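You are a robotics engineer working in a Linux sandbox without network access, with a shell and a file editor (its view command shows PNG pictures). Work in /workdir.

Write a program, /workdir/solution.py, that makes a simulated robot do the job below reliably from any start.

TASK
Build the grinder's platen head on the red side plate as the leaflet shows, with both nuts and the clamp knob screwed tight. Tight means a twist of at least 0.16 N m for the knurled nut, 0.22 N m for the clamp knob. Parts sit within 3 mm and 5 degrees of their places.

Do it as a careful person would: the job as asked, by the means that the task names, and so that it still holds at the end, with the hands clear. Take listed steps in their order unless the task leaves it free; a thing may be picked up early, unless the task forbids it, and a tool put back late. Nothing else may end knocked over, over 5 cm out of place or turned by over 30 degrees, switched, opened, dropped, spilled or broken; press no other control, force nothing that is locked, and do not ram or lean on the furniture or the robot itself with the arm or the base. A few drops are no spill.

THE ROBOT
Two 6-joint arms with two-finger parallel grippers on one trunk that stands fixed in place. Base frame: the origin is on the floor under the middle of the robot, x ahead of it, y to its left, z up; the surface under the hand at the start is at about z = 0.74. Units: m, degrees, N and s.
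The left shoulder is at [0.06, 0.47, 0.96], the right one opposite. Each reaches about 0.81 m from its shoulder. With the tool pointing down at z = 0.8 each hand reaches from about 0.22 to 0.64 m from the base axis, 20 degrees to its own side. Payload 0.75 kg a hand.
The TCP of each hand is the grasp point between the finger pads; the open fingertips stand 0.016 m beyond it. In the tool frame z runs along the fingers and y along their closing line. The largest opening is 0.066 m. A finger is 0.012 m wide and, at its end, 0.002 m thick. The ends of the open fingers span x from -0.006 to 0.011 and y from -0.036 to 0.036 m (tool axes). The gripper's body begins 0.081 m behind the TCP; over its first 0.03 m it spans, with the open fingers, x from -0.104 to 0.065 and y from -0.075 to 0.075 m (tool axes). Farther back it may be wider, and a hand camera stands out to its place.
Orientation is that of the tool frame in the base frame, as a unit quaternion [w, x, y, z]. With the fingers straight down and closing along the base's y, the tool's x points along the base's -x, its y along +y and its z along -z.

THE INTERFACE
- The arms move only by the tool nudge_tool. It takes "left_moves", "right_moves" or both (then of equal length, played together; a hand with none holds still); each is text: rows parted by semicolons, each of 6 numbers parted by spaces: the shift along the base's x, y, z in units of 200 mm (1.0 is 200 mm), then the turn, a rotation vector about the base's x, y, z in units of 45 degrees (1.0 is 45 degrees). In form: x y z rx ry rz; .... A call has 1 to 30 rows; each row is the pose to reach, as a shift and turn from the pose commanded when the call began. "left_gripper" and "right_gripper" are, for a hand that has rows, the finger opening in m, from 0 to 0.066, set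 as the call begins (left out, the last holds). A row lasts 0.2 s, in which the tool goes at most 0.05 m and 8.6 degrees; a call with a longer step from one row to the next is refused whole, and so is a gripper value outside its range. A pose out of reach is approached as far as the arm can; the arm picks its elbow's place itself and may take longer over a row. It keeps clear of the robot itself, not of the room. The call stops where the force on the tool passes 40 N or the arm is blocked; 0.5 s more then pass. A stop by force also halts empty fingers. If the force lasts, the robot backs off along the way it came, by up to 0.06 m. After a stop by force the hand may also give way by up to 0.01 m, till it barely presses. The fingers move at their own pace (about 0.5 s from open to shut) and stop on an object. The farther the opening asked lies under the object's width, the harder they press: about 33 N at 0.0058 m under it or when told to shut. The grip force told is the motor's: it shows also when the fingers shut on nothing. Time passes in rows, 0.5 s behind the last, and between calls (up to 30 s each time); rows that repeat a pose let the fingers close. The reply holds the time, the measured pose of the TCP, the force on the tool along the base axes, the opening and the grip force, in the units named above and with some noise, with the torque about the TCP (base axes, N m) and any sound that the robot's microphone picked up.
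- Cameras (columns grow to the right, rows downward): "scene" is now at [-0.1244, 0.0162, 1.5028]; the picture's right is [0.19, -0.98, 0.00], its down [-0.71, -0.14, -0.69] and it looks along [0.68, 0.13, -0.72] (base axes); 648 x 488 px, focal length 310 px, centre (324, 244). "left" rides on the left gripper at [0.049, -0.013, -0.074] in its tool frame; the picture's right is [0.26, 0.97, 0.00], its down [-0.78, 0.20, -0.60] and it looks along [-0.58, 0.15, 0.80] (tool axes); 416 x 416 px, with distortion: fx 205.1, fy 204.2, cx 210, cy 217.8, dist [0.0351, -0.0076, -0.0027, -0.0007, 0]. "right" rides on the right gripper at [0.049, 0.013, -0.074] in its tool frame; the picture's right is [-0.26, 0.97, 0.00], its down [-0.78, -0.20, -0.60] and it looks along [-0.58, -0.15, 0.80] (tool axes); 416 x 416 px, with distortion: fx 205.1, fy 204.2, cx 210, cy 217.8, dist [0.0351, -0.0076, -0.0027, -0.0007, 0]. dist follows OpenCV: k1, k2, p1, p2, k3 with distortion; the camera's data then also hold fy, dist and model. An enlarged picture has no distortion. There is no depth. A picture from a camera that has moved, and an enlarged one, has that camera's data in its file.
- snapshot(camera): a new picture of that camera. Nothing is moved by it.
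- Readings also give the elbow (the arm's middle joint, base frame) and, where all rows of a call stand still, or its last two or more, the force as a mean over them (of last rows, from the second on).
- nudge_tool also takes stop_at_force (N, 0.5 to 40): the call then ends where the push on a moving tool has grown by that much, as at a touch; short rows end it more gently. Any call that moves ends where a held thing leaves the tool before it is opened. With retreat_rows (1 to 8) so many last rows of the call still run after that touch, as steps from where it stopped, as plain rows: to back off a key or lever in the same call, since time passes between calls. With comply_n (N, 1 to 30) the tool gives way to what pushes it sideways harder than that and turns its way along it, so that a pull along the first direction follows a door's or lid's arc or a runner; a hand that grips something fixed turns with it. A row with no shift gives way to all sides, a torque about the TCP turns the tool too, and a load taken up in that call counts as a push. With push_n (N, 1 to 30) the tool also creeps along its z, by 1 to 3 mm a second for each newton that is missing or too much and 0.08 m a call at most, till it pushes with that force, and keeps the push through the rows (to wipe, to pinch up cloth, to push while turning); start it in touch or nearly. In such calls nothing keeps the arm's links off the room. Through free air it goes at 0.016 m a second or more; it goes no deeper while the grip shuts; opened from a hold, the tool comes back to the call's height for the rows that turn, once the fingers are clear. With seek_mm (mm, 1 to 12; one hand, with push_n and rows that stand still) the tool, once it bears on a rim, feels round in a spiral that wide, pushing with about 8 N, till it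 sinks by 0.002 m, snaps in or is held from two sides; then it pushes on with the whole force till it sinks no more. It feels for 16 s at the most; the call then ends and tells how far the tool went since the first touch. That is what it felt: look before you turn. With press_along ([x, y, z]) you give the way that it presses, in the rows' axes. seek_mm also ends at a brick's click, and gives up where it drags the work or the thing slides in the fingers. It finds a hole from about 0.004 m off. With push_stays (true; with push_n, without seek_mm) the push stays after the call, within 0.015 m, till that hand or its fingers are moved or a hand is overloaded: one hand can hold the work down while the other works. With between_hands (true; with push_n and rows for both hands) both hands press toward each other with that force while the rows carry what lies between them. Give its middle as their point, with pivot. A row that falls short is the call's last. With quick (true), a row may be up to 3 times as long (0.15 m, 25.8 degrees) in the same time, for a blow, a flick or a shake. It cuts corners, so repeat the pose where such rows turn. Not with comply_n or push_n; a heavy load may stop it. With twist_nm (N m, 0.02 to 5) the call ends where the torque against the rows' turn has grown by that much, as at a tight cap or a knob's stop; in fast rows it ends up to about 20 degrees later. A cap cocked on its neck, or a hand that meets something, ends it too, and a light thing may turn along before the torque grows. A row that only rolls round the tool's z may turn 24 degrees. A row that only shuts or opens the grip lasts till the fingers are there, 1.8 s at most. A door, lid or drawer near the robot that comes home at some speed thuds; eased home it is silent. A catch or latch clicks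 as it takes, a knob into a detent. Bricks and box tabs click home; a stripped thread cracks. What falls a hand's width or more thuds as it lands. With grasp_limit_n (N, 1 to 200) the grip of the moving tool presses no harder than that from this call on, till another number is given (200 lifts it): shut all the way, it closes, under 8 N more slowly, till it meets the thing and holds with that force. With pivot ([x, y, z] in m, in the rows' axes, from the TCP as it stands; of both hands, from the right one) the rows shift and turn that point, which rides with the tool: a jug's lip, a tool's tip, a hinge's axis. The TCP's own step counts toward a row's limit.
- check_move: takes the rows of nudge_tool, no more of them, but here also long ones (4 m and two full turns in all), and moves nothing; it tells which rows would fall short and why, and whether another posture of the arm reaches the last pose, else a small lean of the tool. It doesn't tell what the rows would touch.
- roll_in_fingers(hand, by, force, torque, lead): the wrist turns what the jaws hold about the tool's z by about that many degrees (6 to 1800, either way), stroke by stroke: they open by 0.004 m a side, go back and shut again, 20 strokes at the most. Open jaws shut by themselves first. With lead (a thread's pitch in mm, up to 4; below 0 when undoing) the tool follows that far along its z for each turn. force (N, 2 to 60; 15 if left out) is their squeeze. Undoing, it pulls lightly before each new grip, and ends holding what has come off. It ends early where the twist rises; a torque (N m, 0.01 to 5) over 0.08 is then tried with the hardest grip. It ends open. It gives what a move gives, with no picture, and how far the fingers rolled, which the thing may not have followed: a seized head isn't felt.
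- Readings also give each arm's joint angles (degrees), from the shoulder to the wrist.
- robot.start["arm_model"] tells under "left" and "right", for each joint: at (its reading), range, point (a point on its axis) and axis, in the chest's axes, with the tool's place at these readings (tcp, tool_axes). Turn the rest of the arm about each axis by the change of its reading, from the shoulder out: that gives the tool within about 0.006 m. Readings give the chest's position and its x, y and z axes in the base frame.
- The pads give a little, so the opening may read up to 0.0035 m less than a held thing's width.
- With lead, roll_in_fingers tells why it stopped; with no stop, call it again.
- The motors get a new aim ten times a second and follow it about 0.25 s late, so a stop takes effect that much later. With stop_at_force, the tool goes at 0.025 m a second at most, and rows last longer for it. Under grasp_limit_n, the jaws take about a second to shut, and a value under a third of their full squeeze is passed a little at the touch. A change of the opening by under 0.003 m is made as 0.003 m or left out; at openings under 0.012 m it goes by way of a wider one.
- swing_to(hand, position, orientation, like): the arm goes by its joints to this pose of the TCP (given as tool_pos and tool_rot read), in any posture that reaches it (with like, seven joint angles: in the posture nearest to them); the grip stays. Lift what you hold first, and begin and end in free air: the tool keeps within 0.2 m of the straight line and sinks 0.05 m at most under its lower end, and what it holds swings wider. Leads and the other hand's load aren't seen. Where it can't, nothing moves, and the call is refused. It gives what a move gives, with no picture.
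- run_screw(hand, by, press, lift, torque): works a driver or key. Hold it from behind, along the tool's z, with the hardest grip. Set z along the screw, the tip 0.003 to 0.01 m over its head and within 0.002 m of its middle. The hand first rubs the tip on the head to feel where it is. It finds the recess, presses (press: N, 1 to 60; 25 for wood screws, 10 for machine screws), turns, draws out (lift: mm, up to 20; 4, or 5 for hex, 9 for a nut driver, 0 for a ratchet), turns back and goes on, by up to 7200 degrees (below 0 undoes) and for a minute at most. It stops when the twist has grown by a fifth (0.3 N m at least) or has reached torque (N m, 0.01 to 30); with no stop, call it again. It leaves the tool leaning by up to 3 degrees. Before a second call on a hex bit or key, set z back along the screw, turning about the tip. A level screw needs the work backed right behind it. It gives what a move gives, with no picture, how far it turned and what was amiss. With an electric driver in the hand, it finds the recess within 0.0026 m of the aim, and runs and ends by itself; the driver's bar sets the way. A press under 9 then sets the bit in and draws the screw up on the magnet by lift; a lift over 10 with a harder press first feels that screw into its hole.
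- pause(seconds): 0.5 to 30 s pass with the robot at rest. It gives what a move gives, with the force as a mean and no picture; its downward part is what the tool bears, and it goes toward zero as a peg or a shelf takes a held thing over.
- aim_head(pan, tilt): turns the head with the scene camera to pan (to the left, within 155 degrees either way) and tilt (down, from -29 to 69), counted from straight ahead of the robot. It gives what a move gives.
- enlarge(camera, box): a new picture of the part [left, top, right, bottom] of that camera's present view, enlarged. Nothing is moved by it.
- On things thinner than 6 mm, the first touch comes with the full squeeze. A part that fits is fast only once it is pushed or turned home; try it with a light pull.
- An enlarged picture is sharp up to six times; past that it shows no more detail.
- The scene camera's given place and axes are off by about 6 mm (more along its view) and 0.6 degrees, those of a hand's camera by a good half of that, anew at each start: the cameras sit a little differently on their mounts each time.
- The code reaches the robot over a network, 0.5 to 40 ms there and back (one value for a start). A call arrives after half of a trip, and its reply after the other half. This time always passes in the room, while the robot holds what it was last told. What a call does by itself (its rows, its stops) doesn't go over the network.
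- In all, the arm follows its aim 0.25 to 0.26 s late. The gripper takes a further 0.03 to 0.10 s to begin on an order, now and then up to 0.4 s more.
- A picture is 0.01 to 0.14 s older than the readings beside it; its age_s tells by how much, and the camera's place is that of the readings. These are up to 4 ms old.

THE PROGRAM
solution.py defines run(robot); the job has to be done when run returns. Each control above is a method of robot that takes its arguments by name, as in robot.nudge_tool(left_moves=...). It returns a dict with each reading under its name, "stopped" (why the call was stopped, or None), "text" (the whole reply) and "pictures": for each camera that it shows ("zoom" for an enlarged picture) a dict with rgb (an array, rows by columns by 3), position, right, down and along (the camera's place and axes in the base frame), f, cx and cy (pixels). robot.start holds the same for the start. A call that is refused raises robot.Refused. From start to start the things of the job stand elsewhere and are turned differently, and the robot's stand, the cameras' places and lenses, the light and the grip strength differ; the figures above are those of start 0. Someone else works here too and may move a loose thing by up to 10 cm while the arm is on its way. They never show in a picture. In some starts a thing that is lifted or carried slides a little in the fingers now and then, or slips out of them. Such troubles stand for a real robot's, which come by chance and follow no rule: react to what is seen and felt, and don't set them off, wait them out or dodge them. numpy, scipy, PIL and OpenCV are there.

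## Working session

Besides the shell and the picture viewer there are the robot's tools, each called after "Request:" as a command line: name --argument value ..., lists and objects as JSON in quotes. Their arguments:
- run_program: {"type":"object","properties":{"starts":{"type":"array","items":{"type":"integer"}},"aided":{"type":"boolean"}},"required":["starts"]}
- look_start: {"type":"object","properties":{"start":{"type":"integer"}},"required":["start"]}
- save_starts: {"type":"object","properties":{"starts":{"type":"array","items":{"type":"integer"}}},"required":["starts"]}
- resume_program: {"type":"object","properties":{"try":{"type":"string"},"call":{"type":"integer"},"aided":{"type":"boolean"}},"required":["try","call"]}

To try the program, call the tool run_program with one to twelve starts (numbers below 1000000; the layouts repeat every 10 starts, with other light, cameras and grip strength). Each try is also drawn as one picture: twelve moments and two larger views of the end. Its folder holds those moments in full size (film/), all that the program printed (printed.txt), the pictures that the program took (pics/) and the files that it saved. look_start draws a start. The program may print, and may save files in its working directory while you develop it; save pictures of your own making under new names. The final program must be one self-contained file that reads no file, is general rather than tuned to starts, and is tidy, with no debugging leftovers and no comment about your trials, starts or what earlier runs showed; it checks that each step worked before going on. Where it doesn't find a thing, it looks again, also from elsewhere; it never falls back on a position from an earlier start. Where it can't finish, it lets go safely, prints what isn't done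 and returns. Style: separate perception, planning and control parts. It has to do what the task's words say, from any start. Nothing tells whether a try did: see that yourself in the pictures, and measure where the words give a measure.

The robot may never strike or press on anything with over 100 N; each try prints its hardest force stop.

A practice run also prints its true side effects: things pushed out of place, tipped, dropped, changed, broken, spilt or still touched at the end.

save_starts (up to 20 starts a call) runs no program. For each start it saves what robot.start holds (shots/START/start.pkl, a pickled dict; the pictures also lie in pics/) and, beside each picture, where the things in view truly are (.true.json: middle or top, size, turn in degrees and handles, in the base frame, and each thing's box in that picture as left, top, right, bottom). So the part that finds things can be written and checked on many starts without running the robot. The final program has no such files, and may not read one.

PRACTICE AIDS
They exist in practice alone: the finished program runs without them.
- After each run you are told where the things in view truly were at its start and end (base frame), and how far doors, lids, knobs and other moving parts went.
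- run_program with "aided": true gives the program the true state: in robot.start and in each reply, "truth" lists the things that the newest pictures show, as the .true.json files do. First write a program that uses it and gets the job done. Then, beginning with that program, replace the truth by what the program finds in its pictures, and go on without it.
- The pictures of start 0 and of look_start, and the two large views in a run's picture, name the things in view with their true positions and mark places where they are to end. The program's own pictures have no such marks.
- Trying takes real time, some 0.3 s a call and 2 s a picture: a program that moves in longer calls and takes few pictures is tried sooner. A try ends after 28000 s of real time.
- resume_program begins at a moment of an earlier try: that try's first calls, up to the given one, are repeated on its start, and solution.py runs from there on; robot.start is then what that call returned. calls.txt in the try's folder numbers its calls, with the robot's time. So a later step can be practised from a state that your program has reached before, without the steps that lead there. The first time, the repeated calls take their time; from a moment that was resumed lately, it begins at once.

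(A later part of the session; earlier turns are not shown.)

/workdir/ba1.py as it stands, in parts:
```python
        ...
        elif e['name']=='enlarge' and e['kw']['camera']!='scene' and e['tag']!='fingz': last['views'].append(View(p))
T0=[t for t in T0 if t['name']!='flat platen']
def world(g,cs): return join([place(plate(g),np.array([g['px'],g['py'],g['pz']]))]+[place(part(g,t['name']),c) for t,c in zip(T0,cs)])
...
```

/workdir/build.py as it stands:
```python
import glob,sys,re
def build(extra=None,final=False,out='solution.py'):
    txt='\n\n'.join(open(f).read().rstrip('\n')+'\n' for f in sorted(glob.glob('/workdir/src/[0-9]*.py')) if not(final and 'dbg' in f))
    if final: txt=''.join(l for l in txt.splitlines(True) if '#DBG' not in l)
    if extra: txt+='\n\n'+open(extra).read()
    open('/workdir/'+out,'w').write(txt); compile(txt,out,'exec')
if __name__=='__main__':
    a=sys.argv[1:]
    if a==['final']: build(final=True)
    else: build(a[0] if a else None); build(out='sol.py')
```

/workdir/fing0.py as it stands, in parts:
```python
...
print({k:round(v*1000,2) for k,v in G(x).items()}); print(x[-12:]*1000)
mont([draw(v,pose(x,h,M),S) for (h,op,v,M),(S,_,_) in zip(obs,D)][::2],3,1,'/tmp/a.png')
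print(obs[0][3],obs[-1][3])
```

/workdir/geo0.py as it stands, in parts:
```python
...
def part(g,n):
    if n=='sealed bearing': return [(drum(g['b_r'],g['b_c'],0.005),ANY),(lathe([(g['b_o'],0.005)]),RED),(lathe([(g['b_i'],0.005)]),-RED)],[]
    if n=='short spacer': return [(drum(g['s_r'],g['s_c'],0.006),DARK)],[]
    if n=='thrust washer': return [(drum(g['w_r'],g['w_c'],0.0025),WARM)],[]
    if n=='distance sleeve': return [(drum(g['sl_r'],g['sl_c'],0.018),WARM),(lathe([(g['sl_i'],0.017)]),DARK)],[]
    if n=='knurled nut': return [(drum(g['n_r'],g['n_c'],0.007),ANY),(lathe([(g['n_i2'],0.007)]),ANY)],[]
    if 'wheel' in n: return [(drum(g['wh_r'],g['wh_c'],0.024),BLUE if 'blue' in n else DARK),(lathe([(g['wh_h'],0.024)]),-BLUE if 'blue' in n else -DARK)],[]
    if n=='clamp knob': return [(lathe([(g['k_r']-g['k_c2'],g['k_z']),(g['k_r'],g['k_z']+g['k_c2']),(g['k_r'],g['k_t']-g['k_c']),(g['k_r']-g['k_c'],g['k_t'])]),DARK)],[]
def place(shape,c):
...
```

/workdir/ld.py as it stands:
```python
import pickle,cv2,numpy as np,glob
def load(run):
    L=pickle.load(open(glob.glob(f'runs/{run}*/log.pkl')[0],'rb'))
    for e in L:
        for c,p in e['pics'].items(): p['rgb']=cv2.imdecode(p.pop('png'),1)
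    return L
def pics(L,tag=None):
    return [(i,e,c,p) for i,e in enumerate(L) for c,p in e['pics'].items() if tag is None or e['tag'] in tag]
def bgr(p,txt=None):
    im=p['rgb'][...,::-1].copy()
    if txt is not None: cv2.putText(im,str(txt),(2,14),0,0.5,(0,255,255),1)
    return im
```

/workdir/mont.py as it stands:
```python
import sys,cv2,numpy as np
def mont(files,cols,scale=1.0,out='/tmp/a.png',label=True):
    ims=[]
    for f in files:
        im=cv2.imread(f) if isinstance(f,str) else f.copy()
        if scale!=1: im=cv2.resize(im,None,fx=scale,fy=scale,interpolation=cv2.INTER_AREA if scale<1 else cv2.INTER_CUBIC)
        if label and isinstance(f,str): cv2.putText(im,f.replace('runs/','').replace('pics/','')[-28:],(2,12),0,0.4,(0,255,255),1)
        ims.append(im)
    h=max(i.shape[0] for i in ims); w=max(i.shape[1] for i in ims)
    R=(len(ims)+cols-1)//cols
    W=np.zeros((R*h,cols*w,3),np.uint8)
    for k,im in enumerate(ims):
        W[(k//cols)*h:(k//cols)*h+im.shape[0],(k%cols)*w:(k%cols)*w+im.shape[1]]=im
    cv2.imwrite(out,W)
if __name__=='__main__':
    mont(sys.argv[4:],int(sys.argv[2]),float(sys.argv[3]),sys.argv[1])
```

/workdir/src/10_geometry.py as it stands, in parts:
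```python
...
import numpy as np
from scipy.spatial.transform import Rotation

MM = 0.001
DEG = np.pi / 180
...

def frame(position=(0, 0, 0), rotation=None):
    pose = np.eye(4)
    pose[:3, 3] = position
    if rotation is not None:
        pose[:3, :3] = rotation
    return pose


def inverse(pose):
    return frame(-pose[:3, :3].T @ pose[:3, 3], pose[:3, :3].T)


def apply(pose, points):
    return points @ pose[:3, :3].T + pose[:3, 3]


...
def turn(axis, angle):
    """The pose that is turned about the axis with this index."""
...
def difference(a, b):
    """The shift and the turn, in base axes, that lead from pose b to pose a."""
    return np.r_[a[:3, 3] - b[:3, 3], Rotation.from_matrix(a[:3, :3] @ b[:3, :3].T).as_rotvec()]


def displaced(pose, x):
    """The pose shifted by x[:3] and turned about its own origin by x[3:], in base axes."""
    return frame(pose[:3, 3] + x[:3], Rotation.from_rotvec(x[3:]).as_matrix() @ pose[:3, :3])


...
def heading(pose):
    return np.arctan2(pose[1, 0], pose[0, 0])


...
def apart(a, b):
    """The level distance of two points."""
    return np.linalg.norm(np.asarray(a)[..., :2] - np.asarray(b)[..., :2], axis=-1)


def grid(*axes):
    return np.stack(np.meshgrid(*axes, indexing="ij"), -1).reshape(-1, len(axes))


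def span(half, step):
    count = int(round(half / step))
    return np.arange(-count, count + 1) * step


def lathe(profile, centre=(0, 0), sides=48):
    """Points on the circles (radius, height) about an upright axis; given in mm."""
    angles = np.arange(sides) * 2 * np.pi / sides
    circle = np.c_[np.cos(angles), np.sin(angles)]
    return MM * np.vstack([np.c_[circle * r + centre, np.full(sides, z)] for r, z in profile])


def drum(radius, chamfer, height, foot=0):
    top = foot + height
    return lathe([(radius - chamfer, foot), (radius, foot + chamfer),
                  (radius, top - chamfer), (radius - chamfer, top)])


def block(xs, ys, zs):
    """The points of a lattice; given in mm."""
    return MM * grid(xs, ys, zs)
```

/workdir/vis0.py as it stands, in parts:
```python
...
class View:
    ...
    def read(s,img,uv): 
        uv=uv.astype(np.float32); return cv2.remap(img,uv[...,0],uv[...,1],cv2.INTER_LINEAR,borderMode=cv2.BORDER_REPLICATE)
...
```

```bash
cd /workdir; cat > src/20_shapes.py <<'E'
# ======================================================================================
# Shapes of the things
# ======================================================================================

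TABLE = 0.74
PEG_SEAT = TABLE + 17 * MM
PLATE_TOP = TABLE + 56 * MM
AXLE_TOP = 85.2 * MM
STUD_TOP = 20.5 * MM
AXLES = {"left": MM * np.array([0, 90, 0]), "right": MM * np.array([0, -90, 0])}
STUD = MM * np.array([14, 0, 0])
PLATEN_FOOT = 6 * MM

# How the colour changes from outside an outline to its inside.
REDDER = np.array([1.0, -1.0, 0.0])
BLUER = np.array([-1.0, 0.0, 1.0])
WARMER = np.array([1.0, 0.0, -1.0])
DARKER = np.full(3, -0.5)
EITHER = np.zeros(3)


def solid(points):
    """The face planes of the convex body round these points."""
    return np.unique(ConvexHull(points).equations.round(6), axis=0)


def post(radius, foot, top, centre=(0, 0)):
    return solid(lathe([(radius, foot), (radius, top)], centre, 24))


class Shape:
    """Convex features (points, colour change) that show as outlines, and convex solids."""

    def __init__(self, features=(), solids=()):
        self.features, self.solids = list(features), list(solids)

    def __add__(self, other):
        return Shape(self.features + other.features, self.solids + other.solids)

    def at(self, pose):
        back = inverse(pose)
        return Shape([(apply(pose, points), cue) for points, cue in self.features],
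                     [planes @ back for planes in self.solids])


def plate_shape():
    corners = np.array([[-26.64, -117.8], [25.81, -117.8], [85.03, -39.77],
                        [85.03, 39.77], [25.81, 117.8], [-26.64, 117.8]])
    sides = corners - np.roll(corners, 1, 0)
    normals = sides[:, ::-1] * [1, -1] / np.linalg.norm(sides, axis=1, keepdims=True)
    rim = []
    for corner, a, b in zip(corners, normals, np.roll(normals, -1, 0)):
        centre = corner - 15.7 * (a + b) / (1 + a @ b)
        angles = np.arctan2(a[1], a[0]) + np.arccos(a @ b) * np.linspace(0, 1, 8)
        for radius, z in ((14.86, 0), (15.7, -0.84), (15.7, -9.71), (14.86, -10.55)):
            rim.append(np.c_[centre + radius * np.c_[np.cos(angles), np.sin(angles)], [z] * 8])
    rim = MM * np.vstack(rim)
    shape = Shape([(rim, REDDER)], [solid(rim[::7])])
    for side in (1, -1):
        axle, pin = (0, 90 * side), (14, 25 * side)
        shape += Shape([(lathe([(5.9, 0), (5.9, 71.5)], axle), EITHER),
                        (lathe([(5, 72.5), (5, 83.1), (2.9, 85.2)], axle), EITHER),
                        (lathe([(3.7, 0), (3.7, 9.85), (2.5, 11.05)], pin), -REDDER)],
                       [post(5.9, 0.6, 71.3, axle), post(5, 69, 84, axle)])
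    shape += Shape([(lathe([(4.05, 0), (4.05, 18.4), (1.9, 20.5)], (14, 0)), -REDDER)]
                   + [(lathe([(4.3, 0), (3, 1)], (x, 0)), -REDDER) for x in (52.3, 72.35)],
                   [post(4, 0.6, 19, (14, 0)), solid(block((95, 185), (-30, 30), (-56, 8)))])
    return shape


def platen_shape():
    face, foot = block((-40, -34), (-58, 58), (0, 64)), block((-34, 17), (-37, 37), (0, 6))
    holes = [(lathe([(4.5, 6)], (0, y)), DARKER) for y in (-25, 0, 25)]
    return Shape([(face, EITHER), (foot, EITHER)] + holes, [solid(face), solid(foot)])


def hand_shape(opening):
    """The fingers, in the frame of their tips."""
    solids = []
    for side in (1, -1):
        inner = opening / 2 / MM
        finger = np.vstack([block((-5, 5), (inner, inner + 1.6), (0,)),
                            block((-27.3, 18), (inner + 6.2, inner + 30), (-65,))])
        root = block((-30, 30), (inner + 4, inner + 30), (-100, -55))
        solids += [solid(finger * [1, side, 1]), solid(root * [1, side, 1])]
    return Shape([], solids)


def fingertip_shape(opening):
    features = []
    for side in (1, -1):
        inner = opening / 2 / MM
        finger = np.vstack([block((-4.95,), (inner, inner + 1.6), (-0.26,)),
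                            block((4.95,), (inner, inner + 1.6), (0,)),
                            block((-15.2, 10.95), (inner + 2.86, inner + 14.87), (-30,))])
        features.append((finger * [1, side, 1], DARKER))
    return Shape(features, [solid(block((-40, 40), (-70, 70), (-40, -26)))])


@dataclass(eq=False)
class Kind:
    """A kind of part. Its frame has its origin in the middle of its underside."""
    name: str
    radius: float
    height: float
    shape: Shape
    colour: str
    coloured: np.ndarray        # points that show the colour when seen from above
    plain: np.ndarray           # points that do not


def ring(name, radius, height, features, colour, coloured, plain):
    return Kind(name, radius * MM, height * MM, Shape(features, [post(radius, 0, height)]),
                colour, lathe(coloured, sides=8), lathe(plain, sides=8))


def wheel(name, cue, colour):
    features = [(drum(25.18, 1.15, 48), cue), (lathe([(20.48, 48)]), -cue)]
    return ring(name, 25.4, 48, features, colour, [(22.8, 48)], [(18.3, 48)])


PLATE = plate_shape()
SPACER = ring("spacer", 10, 12, [(drum(9.87, 0.39, 12), DARKER)],
              "black", [(8, 12)], [(19, 6)])
BEARING = ring("bearing", 16, 10, [(drum(15.7, 0.56, 10), EITHER), (lathe([(13.32, 10)]), REDDER),
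                                   (lathe([(9.29, 10)]), -REDDER)],
               "red", [(11.3, 10)], [(7, 10), (15.3, 10)])
SLEEVE = ring("sleeve", 9, 36, [(drum(8.83, 0.12, 36), WARMER), (lathe([(6.27, 35)]), DARKER)],
              "brass", [(5, 8), (5, 18), (7.6, 36)], [(16, 36)])
BLACK_WHEEL = wheel("black wheel", DARKER, "black")
BLUE_WHEEL = wheel("blue wheel", BLUER, "blue")
WASHER = ring("washer", 12, 5, [(drum(11.97, 0.44, 5), REDDER)],
              "orange", [(9.3, 5)], [(18, 3)])
NUT = ring("nut", 15, 14, [(drum(14.3, 0.3, 14), EITHER), (lathe([(6.28, 14)]), EITHER)],
           "steel", [(10, 14)], [(24, 7)])
KNOB = Kind("clamp knob", 17 * MM, 77 * MM,
            Shape([(lathe([(15.7, 61), (16.35, 61.7), (16.35, 74.5), (13.5, 77.3)]), DARKER),
                   (lathe([(7, 0), (7, 62)]), EITHER)],
                  [post(16.3, 61, 75), post(7, 0, 62)]),
            "black", lathe([(5, 77), (12, 75)], sides=8), lathe([(27, 70)], sides=8))
PLATEN = Kind("platen", 70 * MM, 64 * MM, platen_shape(), "grey",
              block((-37,), (-52, -26, 0, 26, 52), (10, 32, 56)),
              np.vstack([block((-37,), (-68, 68), (10, 32, 56)),
                         block((-44,), (-40, 0, 40), (-8,))]))
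E
sed -i 's/^from scipy.spatial.transform import Rotation/from scipy.spatial import ConvexHull\nfrom scipy.spatial.transform import Rotation/' src/10_geometry.py
cat > src/40_perception.py <<'E'
# ======================================================================================
# Perception
# ======================================================================================

Samples = namedtuple("Samples", "points normals cues")
Fit = namedtuple("Fit", "pose quality count information")


class View:
    """An undistorted picture, its camera's pose and the solids that may hide things in it."""

    def __init__(self, picture):
        self.rgb = picture["rgb"]  #DBG
        self.image = cv2.GaussianBlur(picture["rgb"].astype(np.float32), (0, 0), 0.8)
        left, _, right = np.linalg.svd(
            np.column_stack([picture["right"], picture["down"], picture["along"]]))
        self.eye = frame(picture["position"], left @ right)
        self.focal = picture["f"]
        self.centre = np.array([picture["cx"], picture["cy"]]) - 0.5
        self.size = np.array(self.image.shape[1::-1])
        self.screens = []
        self.colours = {}

    def project(self, points):
        """The pixels of points that are given in the camera's frame."""
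        return points[..., :2] / np.maximum(points[..., 2:], MM) * self.focal + self.centre

    def pixels(self, points):
        return self.project(apply(inverse(self.eye), points))

    def shows(self, pixels, margin=3):
        return ((pixels > margin) & (pixels < self.size - 1 - margin)).all(-1)

    def on_level(self, pixels, height):
        """Where the rays through these pixels meet a level plane."""
        flat = (np.asarray(pixels, float) - self.centre) / self.focal
        rays = np.concatenate([flat, np.ones_like(flat[..., :1])], -1) @ self.eye[:3, :3].T
        return self.eye[:3, 3] + rays * (height - self.eye[2, 3]) / np.minimum(rays[..., 2:], -0.05)

    def colour(self, name):
        if name not in self.colours:
            self.colours[name] = colour_map(self.image, name)
        return self.colours[name]


def sample(image, pixels):
    """The image's values at a 2-D array of pixels."""
    pixels = pixels.astype(np.float32)
    return np.concatenate([cv2.remap(image, pixels[k:k + 30000], None, cv2.INTER_LINEAR,
                                     borderMode=cv2.BORDER_REPLICATE)
                           for k in range(0, len(pixels), 30000)])


def ramp(value, low, high):
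    return np.clip((value - low) / (high - low), 0, 1)


def colour_map(image, name):
    """How surely each pixel has the named colour, from 0 to 1."""
    red, green, blue = np.moveaxis(image + 6, -1, 0)
    light = image.mean(-1) / np.percentile(image.mean(-1), 75)
    redness, yellowness = np.log(red / green), np.log(green / blue)
    tint = np.abs(np.log(red / blue))
    maps = {
        "red": lambda: ramp(redness - yellowness, 0.2, 0.6),
        "orange": lambda: ramp(redness, 0.35, 0.55) * ramp(yellowness, 0.3, 0.5),
        "brass": lambda: ramp(yellowness, 0.6, 1.0) * ramp(redness, 0.7, 0.5),
        "blue": lambda: ramp(np.log(blue / red), 0.3, 0.7),
        "black": lambda: ramp(light, 0.42, 0.28) * ramp(tint, 0.7, 0.45),
        "steel": lambda: ramp(tint, 0.38, 0.22) * ramp(light, 0.35, 0.5),
        "grey": lambda: ramp(tint, 0.4, 0.25) * ramp(light, 0.88, 0.74),
    }
    return maps[name]().astype(np.float32)


def hidden(eye, points, solids, margin):
    """Which points lie behind or inside one of the solids, each grown by the margin."""
    result = np.zeros(len(points), bool)
    for planes in solids:
        outside = planes[:, :3] @ eye + planes[:, 3] - margin
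        nearing = -(points - eye) @ planes[:, :3].T
        crossing = outside / np.where(np.abs(nearing) < 1e-12, 1e-12, nearing)
        enter = np.where(nearing > -1e-12, crossing, 0).max(1)
        leave = np.where(nearing > -1e-12, 1, crossing).min(1)
        result |= np.maximum(enter, 0) < np.minimum(leave, 1)
    return result


def outline(view, points, spacing):
    """Evenly spaced points, with their normals, on the outline of points in the camera's frame."""
    points = points[points[:, 2] > 10 * MM]
    if len(points) < 3:
        return np.zeros((0, 3)), np.zeros((0, 2))
    hull = cv2.convexHull(view.project(points).astype(np.float32), returnPoints=False)[:, 0]
    first, second = points[hull], points[np.roll(hull, -1)]
    sides = view.project(second) - view.project(first)
    lengths = np.linalg.norm(sides, axis=1)
    ends = np.r_[0, np.cumsum(lengths)]
    along = np.arange(spacing / 2, min(ends[-1], 2e4), spacing)
    k = np.searchsorted(ends, along) - 1
    share = ((along - ends[k]) / lengths[k])[:, None]
    share = share * first[k, 2:] / (share * first[k, 2:] + (1 - share) * second[k, 2:])
    return first[k] * (1 - share) + second[k] * share, sides[k, ::-1] * [1, -1] / lengths[k, None]


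def visible_edges(view, shape, pose, spacing=4):
    """The outline points of a shape, in its own frame, that the view should show."""
    seen = inverse(view.eye) @ pose
    parts = [outline(view, apply(seen, points), spacing) for points, _ in shape.features]
    cues = np.vstack([np.tile(cue, (len(part[0]), 1))
                      for part, (_, cue) in zip(parts, shape.features)])
    points, normals = (np.vstack(column) for column in zip(*parts))
    keep = view.shows(view.project(points))
    points, normals, cues = apply(inverse(seen), points[keep]), normals[keep], cues[keep]
    keep = ~hidden(inverse(seen)[:3, 3], points, shape.solids, -0.4 * MM)
    keep &= ~hidden(view.eye[:3, 3], apply(pose, points), view.screens, 1 * MM)
    return Samples(points[keep], normals[keep], cues[keep])


def contrast(change, cues):
    """How well a colour change, taken outward over an edge, agrees with the expected one."""
    return np.where(cues.any(-1), -(change * cues).sum(-1), 0.8 * np.linalg.norm(change, axis=-1))


def edge_support(view, pixels, edges, blur):
    """For each row of pixels, how well the picture has the edges there, from 0 to 1."""
    image = cv2.GaussianBlur(view.image, (0, 0), blur)
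    step = edges.normals * blur
    change = sample(image, pixels + step) - sample(image, pixels - step)
    strength = np.maximum(contrast(change, edges.cues), 0)
    return (strength / (strength + 16)).mean(-1)


def edge_offsets(view, pixels, edges, reach):
    """How far out along its normal each edge is found within reach, and how surely."""
    steps = np.arange(-reach - 1, reach + 1.01, 0.5)
    lines = pixels[:, None] + steps[:, None] * edges.normals[:, None]
    across = (edges.normals[:, ::-1] * [1, -1])[:, None]
    profile = sum(sample(view.image, lines + k * across) for k in (-1.2, 0, 1.2)) / 3
    strength = contrast(profile[:, 2:] - profile[:, :-2], edges.cues[:, None])
    before, middle, after = strength[:, :-2], strength[:, 1:-1], strength[:, 2:]
    peaks = middle * ((middle >= before) & (middle > after))
    steps = steps[2:-2]
    best = np.argmax(peaks * np.exp(-0.5 * (steps / (0.7 * reach)) ** 2), 1)
    at = np.arange(len(best)), best
    bend = np.minimum(before[at] - 2 * middle[at] + after[at], -1e-6)
    offsets = steps[best] + np.clip(0.25 * (before[at] - after[at]) / bend, -0.5, 0.5)
    return offsets, ramp(peaks[at], 2, 10)


def refine(views, shape, pose, spread, reaches, prior=None):
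    """Fits a shape's pose to the edges in the views.

    The spread tells how far it may shift and turn, in base axes, from the prior pose.
    """
    prior = pose if prior is None else prior
    stiffness = 1 / np.maximum(spread, 1e-7) ** 2
    for reach in reaches:
        rows = []
        for view in views:
            edges = visible_edges(view, shape, pose)
            if len(edges.points) < 4:
                continue
            points = apply(pose, edges.points)
            pixels = view.pixels(points)
            pull = np.stack([((view.pixels(points + nudge) - pixels) * edges.normals).sum(1) / 1e-6
                             for nudge in np.eye(3) * 1e-6], 1)
            rows.append((np.c_[pull, np.cross(points - pose[:3, 3], pull)],
                         *edge_offsets(view, pixels, edges, reach)))
        if not rows:
            return Fit(pose, 0.0, 0, np.zeros((6, 6)))
        slopes, offsets, sureness = (np.concatenate(column) for column in zip(*rows))
        drift, step = difference(pose, prior), np.zeros(6)
        for _ in range(6):
            weights = sureness / (1 + ((offsets - slopes @ step) / (0.3 * reach)) ** 2) / 4
            information = slopes.T @ (slopes * weights[:, None])
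            step = np.linalg.solve(information + np.diag(stiffness),
                                   slopes.T @ (weights * offsets) - stiffness * drift)
        pose = displaced(pose, step)
    agreeing = (np.abs(offsets - slopes @ step) < 1.2) & (sureness > 0.2)
    return Fit(pose, agreeing.mean(), agreeing.sum(), information)


def sweep(view, shape, pose, moves, blur):
    """The pose, after one of these small shifts and turns, that has the best edge support."""
    edges = visible_edges(view, shape, pose, 6)
    if len(edges.points) < 4:
        return pose
    edges = Samples(*(column[::len(column) // 150 + 1] for column in edges))
    arms = edges.points @ pose[:3, :3].T
    turns = Rotation.from_rotvec(moves[:, 3:]).as_matrix()
    points = arms @ turns.transpose(0, 2, 1) + (pose[:3, 3] + moves[:, :3])[:, None]
    return displaced(pose, moves[np.argmax(edge_support(view, view.pixels(points), edges, blur))])


def shifts(xs=(0,), ys=(0,), zs=(0,), yaws=(0,)):
    return grid(xs, ys, zs, (0,), (0,), yaws)


def freedom(level, vertical, tilt=0.0, yaw=0.0):
    return np.array([level, level, vertical, tilt, tilt, yaw])


def colour_match(view, kind, pose, places):
    """How well a part, turned as in pose, would explain the colours at each of these places."""
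    colours = view.colour(kind.colour)
    inner, outer = (view.pixels(places[:, None] + points @ pose[:3, :3].T)
                    for points in (kind.coloured, kind.plain))
    match = sample(colours, inner).mean(1) - sample(colours, outer).mean(1)
    return match * view.shows(inner).all(1)


def spot_plate(view):
    """The rough place of the red plate: the largest red patch."""
    count, _, stats, middles = cv2.connectedComponentsWithStats(
        (view.colour("red") > 0.9).astype(np.uint8))
    for k in 1 + np.argsort(-stats[1:count, cv2.CC_STAT_AREA])[:3]:
        place = view.on_level(middles[k], PLATE_TOP)
        distance = np.linalg.norm(place - view.eye[:3, 3])
        if 0.006 < stats[k, cv2.CC_STAT_AREA] * (distance / view.focal) ** 2 < 0.04:
            yield place


def fit_plate(view, place):
    """The plate's pose in a close view from the scene camera, given its rough place."""
    fits = []
    for yaw in span(40 * DEG, 20 * DEG):
        pose = frame(place) @ turn(2, yaw) @ frame((-20 * MM, 0, 0))
        moves = shifts(span(18 * MM, 3 * MM), span(12 * MM, 3 * MM), yaws=span(9 * DEG, 3 * DEG))
        pose = sweep(view, Shape(PLATE.features[:1]), pose, moves, 3)
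        fits.append(refine([view], PLATE, pose, freedom(20 * MM, 0, 0, 0.1), (6, 4, 3)))
    return max(fits, key=lambda fit: fit.quality)
E
python3 build.py; cat > dv.py <<'E'
from sol import *
from mont import mont
import json,glob,pickle
from PIL import Image
np.set_printoptions(suppress=True,precision=2,linewidth=220)
def pic(f):
    j=json.load(open(f+'.json')); j['rgb']=np.array(Image.open(f+'.png').convert('RGB')); return j
def overlay(v,items,scale=1,txt=None):
    im=cv2.resize(v.rgb[...,::-1],None,fx=scale,fy=scale,interpolation=cv2.INTER_CUBIC)
    for shape,pose in items:
        e=visible_edges(v,shape,pose)
        if len(e.points)==0: continue
        px=v.pixels(apply(pose,e.points)); o,w=edge_offsets(v,px,e,2)
        for u,g in zip(px,(abs(o)<1.2)&(w>.2)): cv2.circle(im,tuple(int(a) for a in np.round(((u+.5)*scale-.5)*8)),6,(0,255,0) if g else (255,0,255),-1,cv2.LINE_AA,3)
    if txt is not None: cv2.putText(im,str(txt),(2,14),0,0.5,(0,255,255),1)
    return im
KN={'short spacer':SPACER,'sealed bearing':BEARING,'distance sleeve':SLEEVE,'rubber tyred wheel':BLACK_WHEEL,'blue idler wheel':BLUE_WHEEL,'thrust washer':WASHER,'knurled nut':NUT,'clamp knob':KNOB,'flat platen':PLATEN}
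E
python3 -c "
import json;t=json.load(open('shots/0/pics/000_scene.true.json'));print({k:str(v)[:500] for k,v in t.items()})"
cat > plat0.py <<'E'
from dv import *
from ld import load,pics
from scipy.optimize import least_squares
L=load('006'); T=[t for t in [e for e in L if e['name']=='snapshot'][0]['truth'] if t['name']=='flat platen']; print(T)
print([(o['i'],round(o['q'],2)) for o in pickle.load(open('poses0.pkl','rb')) if o['run']=='006'][-5:])
E
python3 plat0.py
```

```text
{'time_s': '0.0', 'things': "[{'name': 'short spacer', 'centre': [0.409, 0.233, 0.763], 'size': [0.02, 0.02, 0.012], 'yaw': -96.0, 'tilt': 0, 'foot_top_z': [0.757, 0.769], 'box': [287, 275, 294, 282]}, {'name': 'sealed bearing', 'centre': [0.422, 0.357, 0.762], 'size': [0.032, 0.032, 0.01], 'yaw': -96.0, 'tilt': 0, 'foot_top_z': [0.757, 0.767], 'box': [247, 264, 258, 274]}, {'name': 'distance sleeve', 'centre': [0.452, -0.095, 0.775], 'size': [0.018, 0.018, 0.036], 'yaw': -93.0, 'tilt': 0, 'foot_top_z': [0.757, 0.793], 'box"}
[{'name': 'flat platen', 'centre': [0.652, -0.174, 0.772], 'size': [0.116, 0.057, 0.064], 'yaw': -96.0, 'tilt': 0, 'foot_top_z': [0.74, 0.804]}]
[(116, np.float64(0.88)), (118, np.float64(0.82)), (120, np.float64(0.97)), (123, np.float64(0.96)), (126, np.float64(0.76))]
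```

```bash
cd /workdir; cat > plat0.py <<'E'
from dv import *
from ld import load,pics
from scipy.optimize import minimize
L=load('006'); P={o['i']:o for o in pickle.load(open('poses0.pkl','rb')) if o['run']=='006'}
vs=[]
for i,e,c,p in pics(L,['platenz']):
    v=View(p); v.eye=P[i-1]['T']; v.screens=hand_shape(0.066).at(v.eye@inverse(frame((0.0487-.0018,0.013,-0.09),np.column_stack([[-.26,.97,0],[-.78,-.2,-.6],[-.58,-.15,.8]])))).solids; vs.append(v)
def shape(g):
    xf,t,fw,ft,hr,c=g
    face=np.vstack([block((xf+c,xf+t-c),(-58,58),(0,64-c)),block((xf,xf+t),(-58+c,58-c),(0,64-c)),block((xf+c,xf+t-c),(-58+c,58-c),(0,64))]); foot=block((xf+t,xf+57),(-fw,fw),(0,ft))
    return Shape([(face,EITHER),(foot,EITHER)]+[(lathe([(hr,ft)],(0,y)),DARKER) for y in(-25,0,25)],[solid(face),solid(foot)])
g=np.array([-40,6,37,6,4.5,0.8]); pose=frame((0.652,-0.174,0.74))@turn(2,-6*DEG)@frame((0.0115,0,0))
poses=[sweep(v,shape(g),pose,shifts(span(.008,.001),span(.008,.001),yaws=span(3*DEG,1*DEG)),2) for v in vs]
def cost(g,reach=3):
    c=0
    for v,p in zip(vs,poses):
        f=refine([v],shape(g),p,freedom(.005,.003,.01,.03),(reach,2)); e=visible_edges(v,shape(g),f.pose,3); o,w=edge_offsets(v,v.pixels(apply(f.pose,e.points)),e,4)
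        c+=np.mean(1-w*np.exp(-o**2/2))
    return c
poses=[refine([v],shape(g),p,freedom(.005,.003,.01,.03),(8,6,4,3)).pose for v,p in zip(vs,poses)]
for st in(1.5,1,0.6,0.3,0.3):
    for k in range(6):
        cs=[cost(g+np.eye(6)[k]*d*(0.4 if k>3 else 1)) for d in(-st,0,st)]; g=g+np.eye(6)[k]*st*(np.argmin(cs)-1)*(0.4 if k>3 else 1)
    poses=[refine([v],shape(g),p,freedom(.005,.003,.01,.03),(4,3,2)).pose for v,p in zip(vs,poses)]
    print(g,min(cs),[p[:3,3]*1000 for p in poses])
mont([overlay(v,[(shape(g),p)],1.4) for v,p in zip(vs,poses)],3,1,'/tmp/a.png')
E
python3 plat0.py
```

```text
[-40.    6.   37.    7.5   3.9   0.8] 0.6136938990378881 [array([ 655.93, -174.44,  740.5 ]), array([ 662.85, -174.23,  742.93]), array([ 667.93, -176.82,  740.49])]
[-39.    6.   37.    8.5   4.3   0.8] 0.5452239394408885 [array([ 655.44, -173.99,  739.03]), array([ 661.95, -174.09,  742.54]), array([ 667.  , -176.67,  739.66])]
[-39.     6.    37.     8.5    4.06   0.8 ] 0.45024459424766705 [array([ 655.48, -173.94,  738.91]), array([ 661.95, -174.06,  742.54]), array([ 667.03, -176.66,  739.7 ])]
[-39.     5.7   37.     8.5    4.06   0.68] 0.43922324435204657 [array([ 655.38, -174.04,  739.09]), array([ 661.92, -174.05,  742.55]), array([ 667.19, -176.71,  739.3 ])]
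[-39.     5.7   37.     8.5    4.18   0.68] 0.43725038633116664 [array([ 655.39, -174.02,  739.04]), array([ 661.93, -174.04,  742.52]), array([ 667.2 , -176.72,  739.2 ])]
```

View /tmp/a.png

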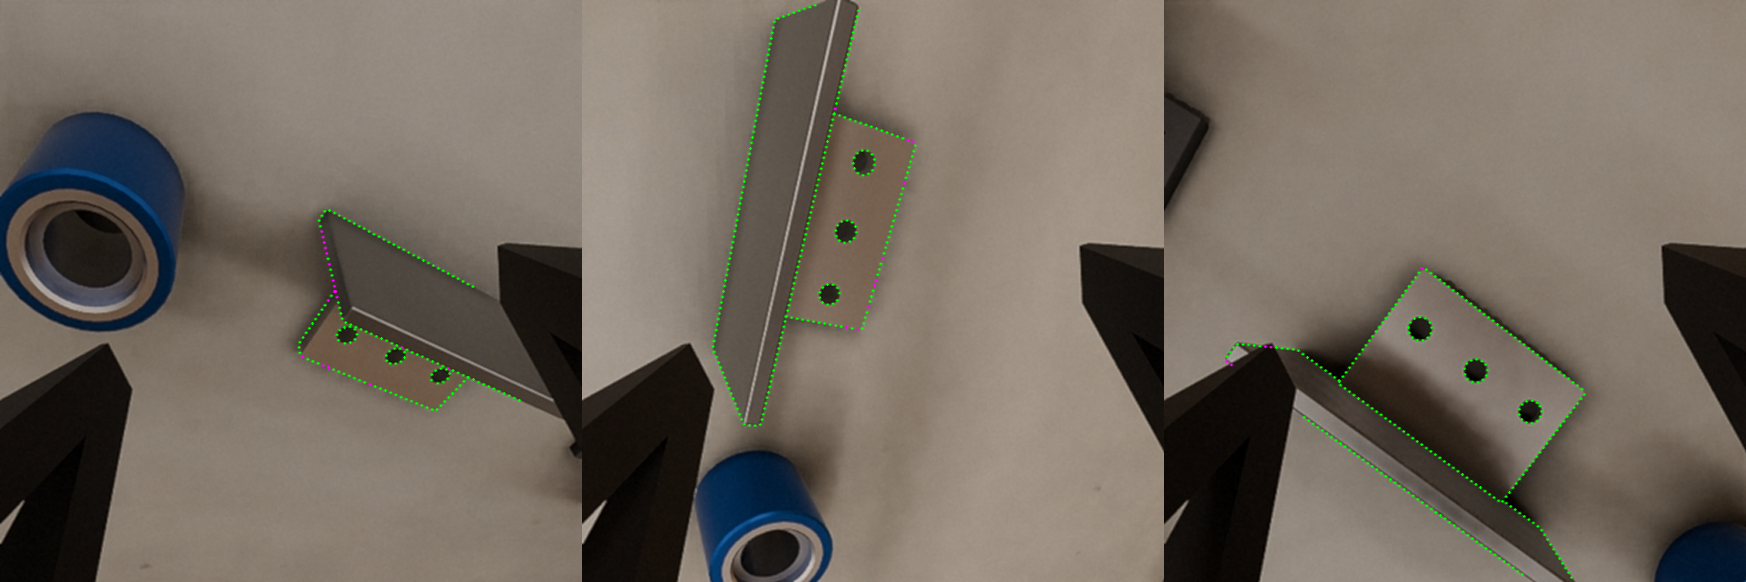

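```bash
cd /workdir; python3 - <<'E'
s=open('src/20_shapes.py').read()
a=s.index('def platen_shape'); b=s.index('def hand_shape')
s=s[:a]+'''def platen_shape():
    face = np.vstack([block((-38.6, -34.1), (-58, 58), (0, 63.3)),
                      block((-39.3, -33.4), (-57.3, 57.3), (0, 63.3)),
                      block((-38.6, -34.1), (-57.3, 57.3), (0, 64))])
    foot = block((-33.4, 17.7), (-37, 37), (0, 8))
    holes = [(lathe([(4.2, 8)], (0, y)), DARKER) for y in (-25, 0, 25)]
    return Shape([(face, EITHER), (foot, EITHER)] + holes, [solid(face), solid(foot)])


'''+s[b:]
s=s.replace('PLATEN_FOOT = 6','PLATEN_FOOT = 8')
open('src/20_shapes.py','w').write(s)
E
cat >> src/40_perception.py <<'E'


def fit_part(views, kind, pose, slack, spread):
    """Fits a part that lies within slack, sideways, of the given pose."""
    view = views[0]
    pixel = np.linalg.norm(pose[:3, 3] - view.eye[:3, 3]) / view.focal
    step = max(slack / 12, 1.5 * pixel)
    yaws = span(12 * DEG, 3 * DEG) if kind is PLATEN else (0,)
    blur = max(step / pixel * 0.6, 1.2)
    start = sweep(view, kind.shape, pose, shifts(span(slack, step), span(slack, step), yaws=yaws), blur)
    return refine(views, kind.shape, start, spread, (2 * blur + 2, blur + 2, 2.5, 2))


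def colour_peaks(view, kind, level, count):
    """The poses on a level where the colours suit a part best."""
    corners = view.on_level(grid((0, view.size[0]), (0, view.size[1])), level)
    low = np.maximum(corners.min(0), (0.2, -0.65, 0))
    high = np.minimum(corners.max(0), (0.85, 0.65, 1))
    step = 4 * MM if kind is PLATEN else 1.5 * MM
    places = grid(np.arange(low[0], high[0], step), np.arange(low[1], high[1], step), (level,))
    places = places[view.shows(view.pixels(places), -40)]
    if not len(places):
        return
    turns = [turn(2, yaw) for yaw in (span(72 * DEG, 8 * DEG) if kind is PLATEN else (0,))]
    matches = np.array([colour_match(view, kind, pose, places) for pose in turns])
    for _ in range(count):
        k, best = np.unravel_index(matches.argmax(), matches.shape)
        if matches[k, best] < 0.15:
            return
        yield frame(places[best]) @ turns[k], matches[k, best]
        matches[:, apart(places, places[best]) < kind.radius + 6 * MM] = 0
E
python3 build.py; cat > det0.py <<'E'
from dv import *
import time
ims=[]
res={}
for s in range(10):
    d=f'runs/004_start{s}/pics/'; truth={}
    for ss in (s,s+10,s+20):
        for f in glob.glob(f'shots/{ss}/pics/*.true.json'):
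            for t in json.load(open(f))['things']:
                if t['name'] in KN: truth[(t['name'],round(t['centre'][0]/.02),round(t['centre'][1]/.02))]=t
    v0=View(pic(d+'003_scene')); p=next(spot_plate(v0)); v=View(pic(d+'004_zoom')); t0=time.time(); f=fit_plate(v,p)
    g=refine([v],PLATE,f.pose,freedom(.005,.006,.01,.01),(3,2,2)); D=f.pose@inverse(g.pose)
    print(s,f.pose[:3,3]*1000,round(heading(f.pose)/DEG,2),round(f.quality,2),round(g.quality,2),difference(g.pose,f.pose)*1000,round(time.time()-t0,1),len(truth))
    for n,kinds in(('006_zoom',(SPACER,BEARING,WASHER,KNOB)),('007_zoom',(SLEEVE,NUT,BLACK_WHEEL,BLUE_WHEEL,PLATEN))):
      v=View(pic(d+n)); v.eye=D@v.eye; v.screens=PLATE.at(f.pose).solids
      for kind in kinds:
        lv=TABLE if kind.radius>.02 else PEG_SEAT
        for pose,m in colour_peaks(v,kind,lv,7):
            ft=fit_part([v],kind,pose,.004,freedom(.004,.001,0,0.1*(kind is PLATEN)))
            c=apply(ft.pose,np.array([-.011*(kind is PLATEN),0,0])); e=min([apart(c,t['centre']) for t in truth.values() if KN[t['name']] is kind]+[9])
            res.setdefault(kind.name,[]).append((e<.018,s,round(float(m),2),round(float(ft.quality),2),round(float(e)*1000)))
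for k,r in res.items():
    T=[x[1:] for x in r if x[0]]; F=[x[1:] for x in r if not x[0]]
    print(k,len(T),'TRUE worst',sorted(T,key=lambda x:x[1]*x[2])[:5],'\n   FALSE best',sorted(F,key=lambda x:-x[1]*x[2])[:6])
E
time python3 det0.py
```

```text
0 [486.79 -10.1  796.  ] 0.36 0.83 0.97 [ 2.23 -0.15 -2.56 -6.8   2.62 -5.84] 0.2 16
1 [498.9   -2.44 796.  ] 0.21 0.89 0.98 [-2.66 -0.    3.01 -5.8  -3.69 -4.84] 0.1 17
2 [498.32  -1.11 796.  ] 0.18 0.97 0.98 [  1.66  -0.02  -2.02  -1.87 -10.17  -1.88] 0.2 13
3 [493.96  90.77 796.  ] -0.05 0.62 0.97 [-4.34 -0.53  4.99 -1.89 -2.57 -2.95] 0.1 16
4 [488.29  99.5  796.  ] 0.07 0.96 0.98 [-0.97 -0.14  1.18 -1.61  3.78 -1.96] 0.1 16
5 [484.1  -2.4 796. ] 0.19 0.88 0.98 [-1.88 -0.02  2.29 -7.54  5.41 -6.16] 0.1 16
6 [487.84  94.59 796.  ] -0.7 0.96 0.98 [-0.12  0.02  0.18  3.64  3.41  3.04] 0.1 16
7 [482.89 115.43 796.  ] 0.34 0.43 0.97 [ 5.13 -0.75 -6.22  4.29 -0.5   3.82] 0.1 16
8 [499.1  87.5 796. ] 7.35 0.34 0.38 [  1.81   0.22  -2.65  -1.1   -6.41 -11.26] 0.1 16
9 [479.98 100.4  796.  ] -0.18 0.43 0.97 [ 7.79  0.79 -9.35 -1.29  3.55  2.74] 0.1 16
spacer 19 TRUE worst [(0, 0.73, 1.0, 11), (6, 0.75, 1.0, 6), (0, 0.9, 1.0, 11), (1, 0.92, 1.0, 9), (6, 0.92, 1.0, 5)] 
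   FALSE best [(2, 0.9, 1.0, 70), (1, 0.87, 1.0, 510), (7, 0.73, 0.81, 360), (1, 0.81, 0.7, 256), (1, 0.83, 0.62, 219), (6, 0.79, 0.65, 129)]
bearing 40 TRUE worst [(2, 0.83, 0.88, 8), (3, 0.87, 0.84, 10), (2, 0.87, 0.86, 8), (9, 0.87, 0.87, 9), (1, 0.98, 0.8, 9)] 
   FALSE best [(7, 0.42, 0.46, 299), (5, 0.42, 0.42, 240), (8, 0.43, 0.39, 211), (0, 0.37, 0.44, 285), (5, 0.35, 0.46, 276), (9, 0.39, 0.38, 246)]
washer 18 TRUE worst [(5, 0.87, 1.0, 8), (5, 0.89, 1.0, 8), (6, 0.93, 1.0, 7), (3, 0.95, 1.0, 10), (6, 0.95, 1.0, 7)] 
   FALSE best [(2, 0.94, 1.0, 9000), (2, 0.88, 1.0, 9000), (1, 0.6, 1.0, 113), (0, 0.59, 1.0, 187), (9, 0.58, 1.0, 170), (6, 0.57, 1.0, 167)]
clamp knob 10 TRUE worst [(8, 0.99, 0.77, 11), (7, 1.0, 0.84, 18), (1, 1.0, 0.88, 9), (0, 1.0, 0.93, 12), (4, 1.0, 0.93, 2)] 
   FALSE best [(6, 0.95, 0.43, 234), (2, 0.82, 0.49, 153), (4, 0.95, 0.4, 248), (9, 0.96, 0.38, 224), (2, 0.79, 0.46, 199), (8, 0.97, 0.36, 223)]
sleeve 49 TRUE worst [(9, 0.26, 0.33, 7), (5, 0.24, 0.38, 18), (3, 0.36, 0.28, 16), (8, 0.45, 0.24, 15), (6, 0.3, 0.38, 14)] 
   FALSE best [(9, 0.81, 0.48, 26), (9, 0.83, 0.44, 25), (7, 0.81, 0.41, 28), (0, 0.49, 0.54, 19), (6, 0.82, 0.27, 18), (5, 0.38, 0.53, 20)]
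nut 20 TRUE worst [(2, 0.87, 0.75, 8), (5, 0.83, 0.88, 6), (3, 0.9, 0.83, 10), (5, 0.92, 0.82, 6), (9, 1.0, 0.77, 11)] 
   FALSE best [(5, 0.7, 0.91, 170), (2, 0.64, 0.87, 297), (8, 0.63, 0.79, 282), (0, 0.56, 0.84, 326), (9, 0.62, 0.72, 308), (3, 0.64, 0.65, 290)]
black wheel 9 TRUE worst [(4, 0.91, 0.87, 1), (6, 0.97, 0.9, 9), (1, 0.96, 0.91, 10), (2, 0.99, 0.92, 9), (3, 0.97, 1.0, 9)] 
   FALSE best [(8, 1.0, 0.92, 18), (2, 0.29, 0.38, 532), (1, 0.27, 0.31, 145), (1, 0.29, 0.25, 439), (1, 0.25, 0.23, 71), (6, 0.25, 0.19, 38)]
blue wheel 9 TRUE worst [(6, 0.69, 0.97, 10), (0, 0.72, 0.93, 9), (4, 0.83, 0.86, 1), (1, 0.74, 1.0, 11), (2, 0.75, 1.0, 10)] 
   FALSE best [(8, 0.81, 0.96, 18), (5, 0.25, 0.12, 71), (4, 0.25, 0.1, 85), (4, 0.25, 0.09, 80), (1, 0.25, 0.08, 43), (3, 0.25, 0.08, 51)]
platen 10 TRUE worst [(4, 0.86, 0.91, 1), (6, 0.99, 0.81, 9), (3, 0.99, 0.86, 9), (0, 0.9, 1.0, 9), (8, 0.98, 0.92, 12)] 
   FALSE best [(1, 0.93, 0.5, 161), (0, 0.88, 0.37, 154), (4, 0.65, 0.48, 274), (5, 0.84, 0.35, 255), (1, 0.71, 0.41, 180), (1, 0.58, 0.49, 209)]
real	0m42.964s
user	0m47.350s
sys	0m4.879s
```

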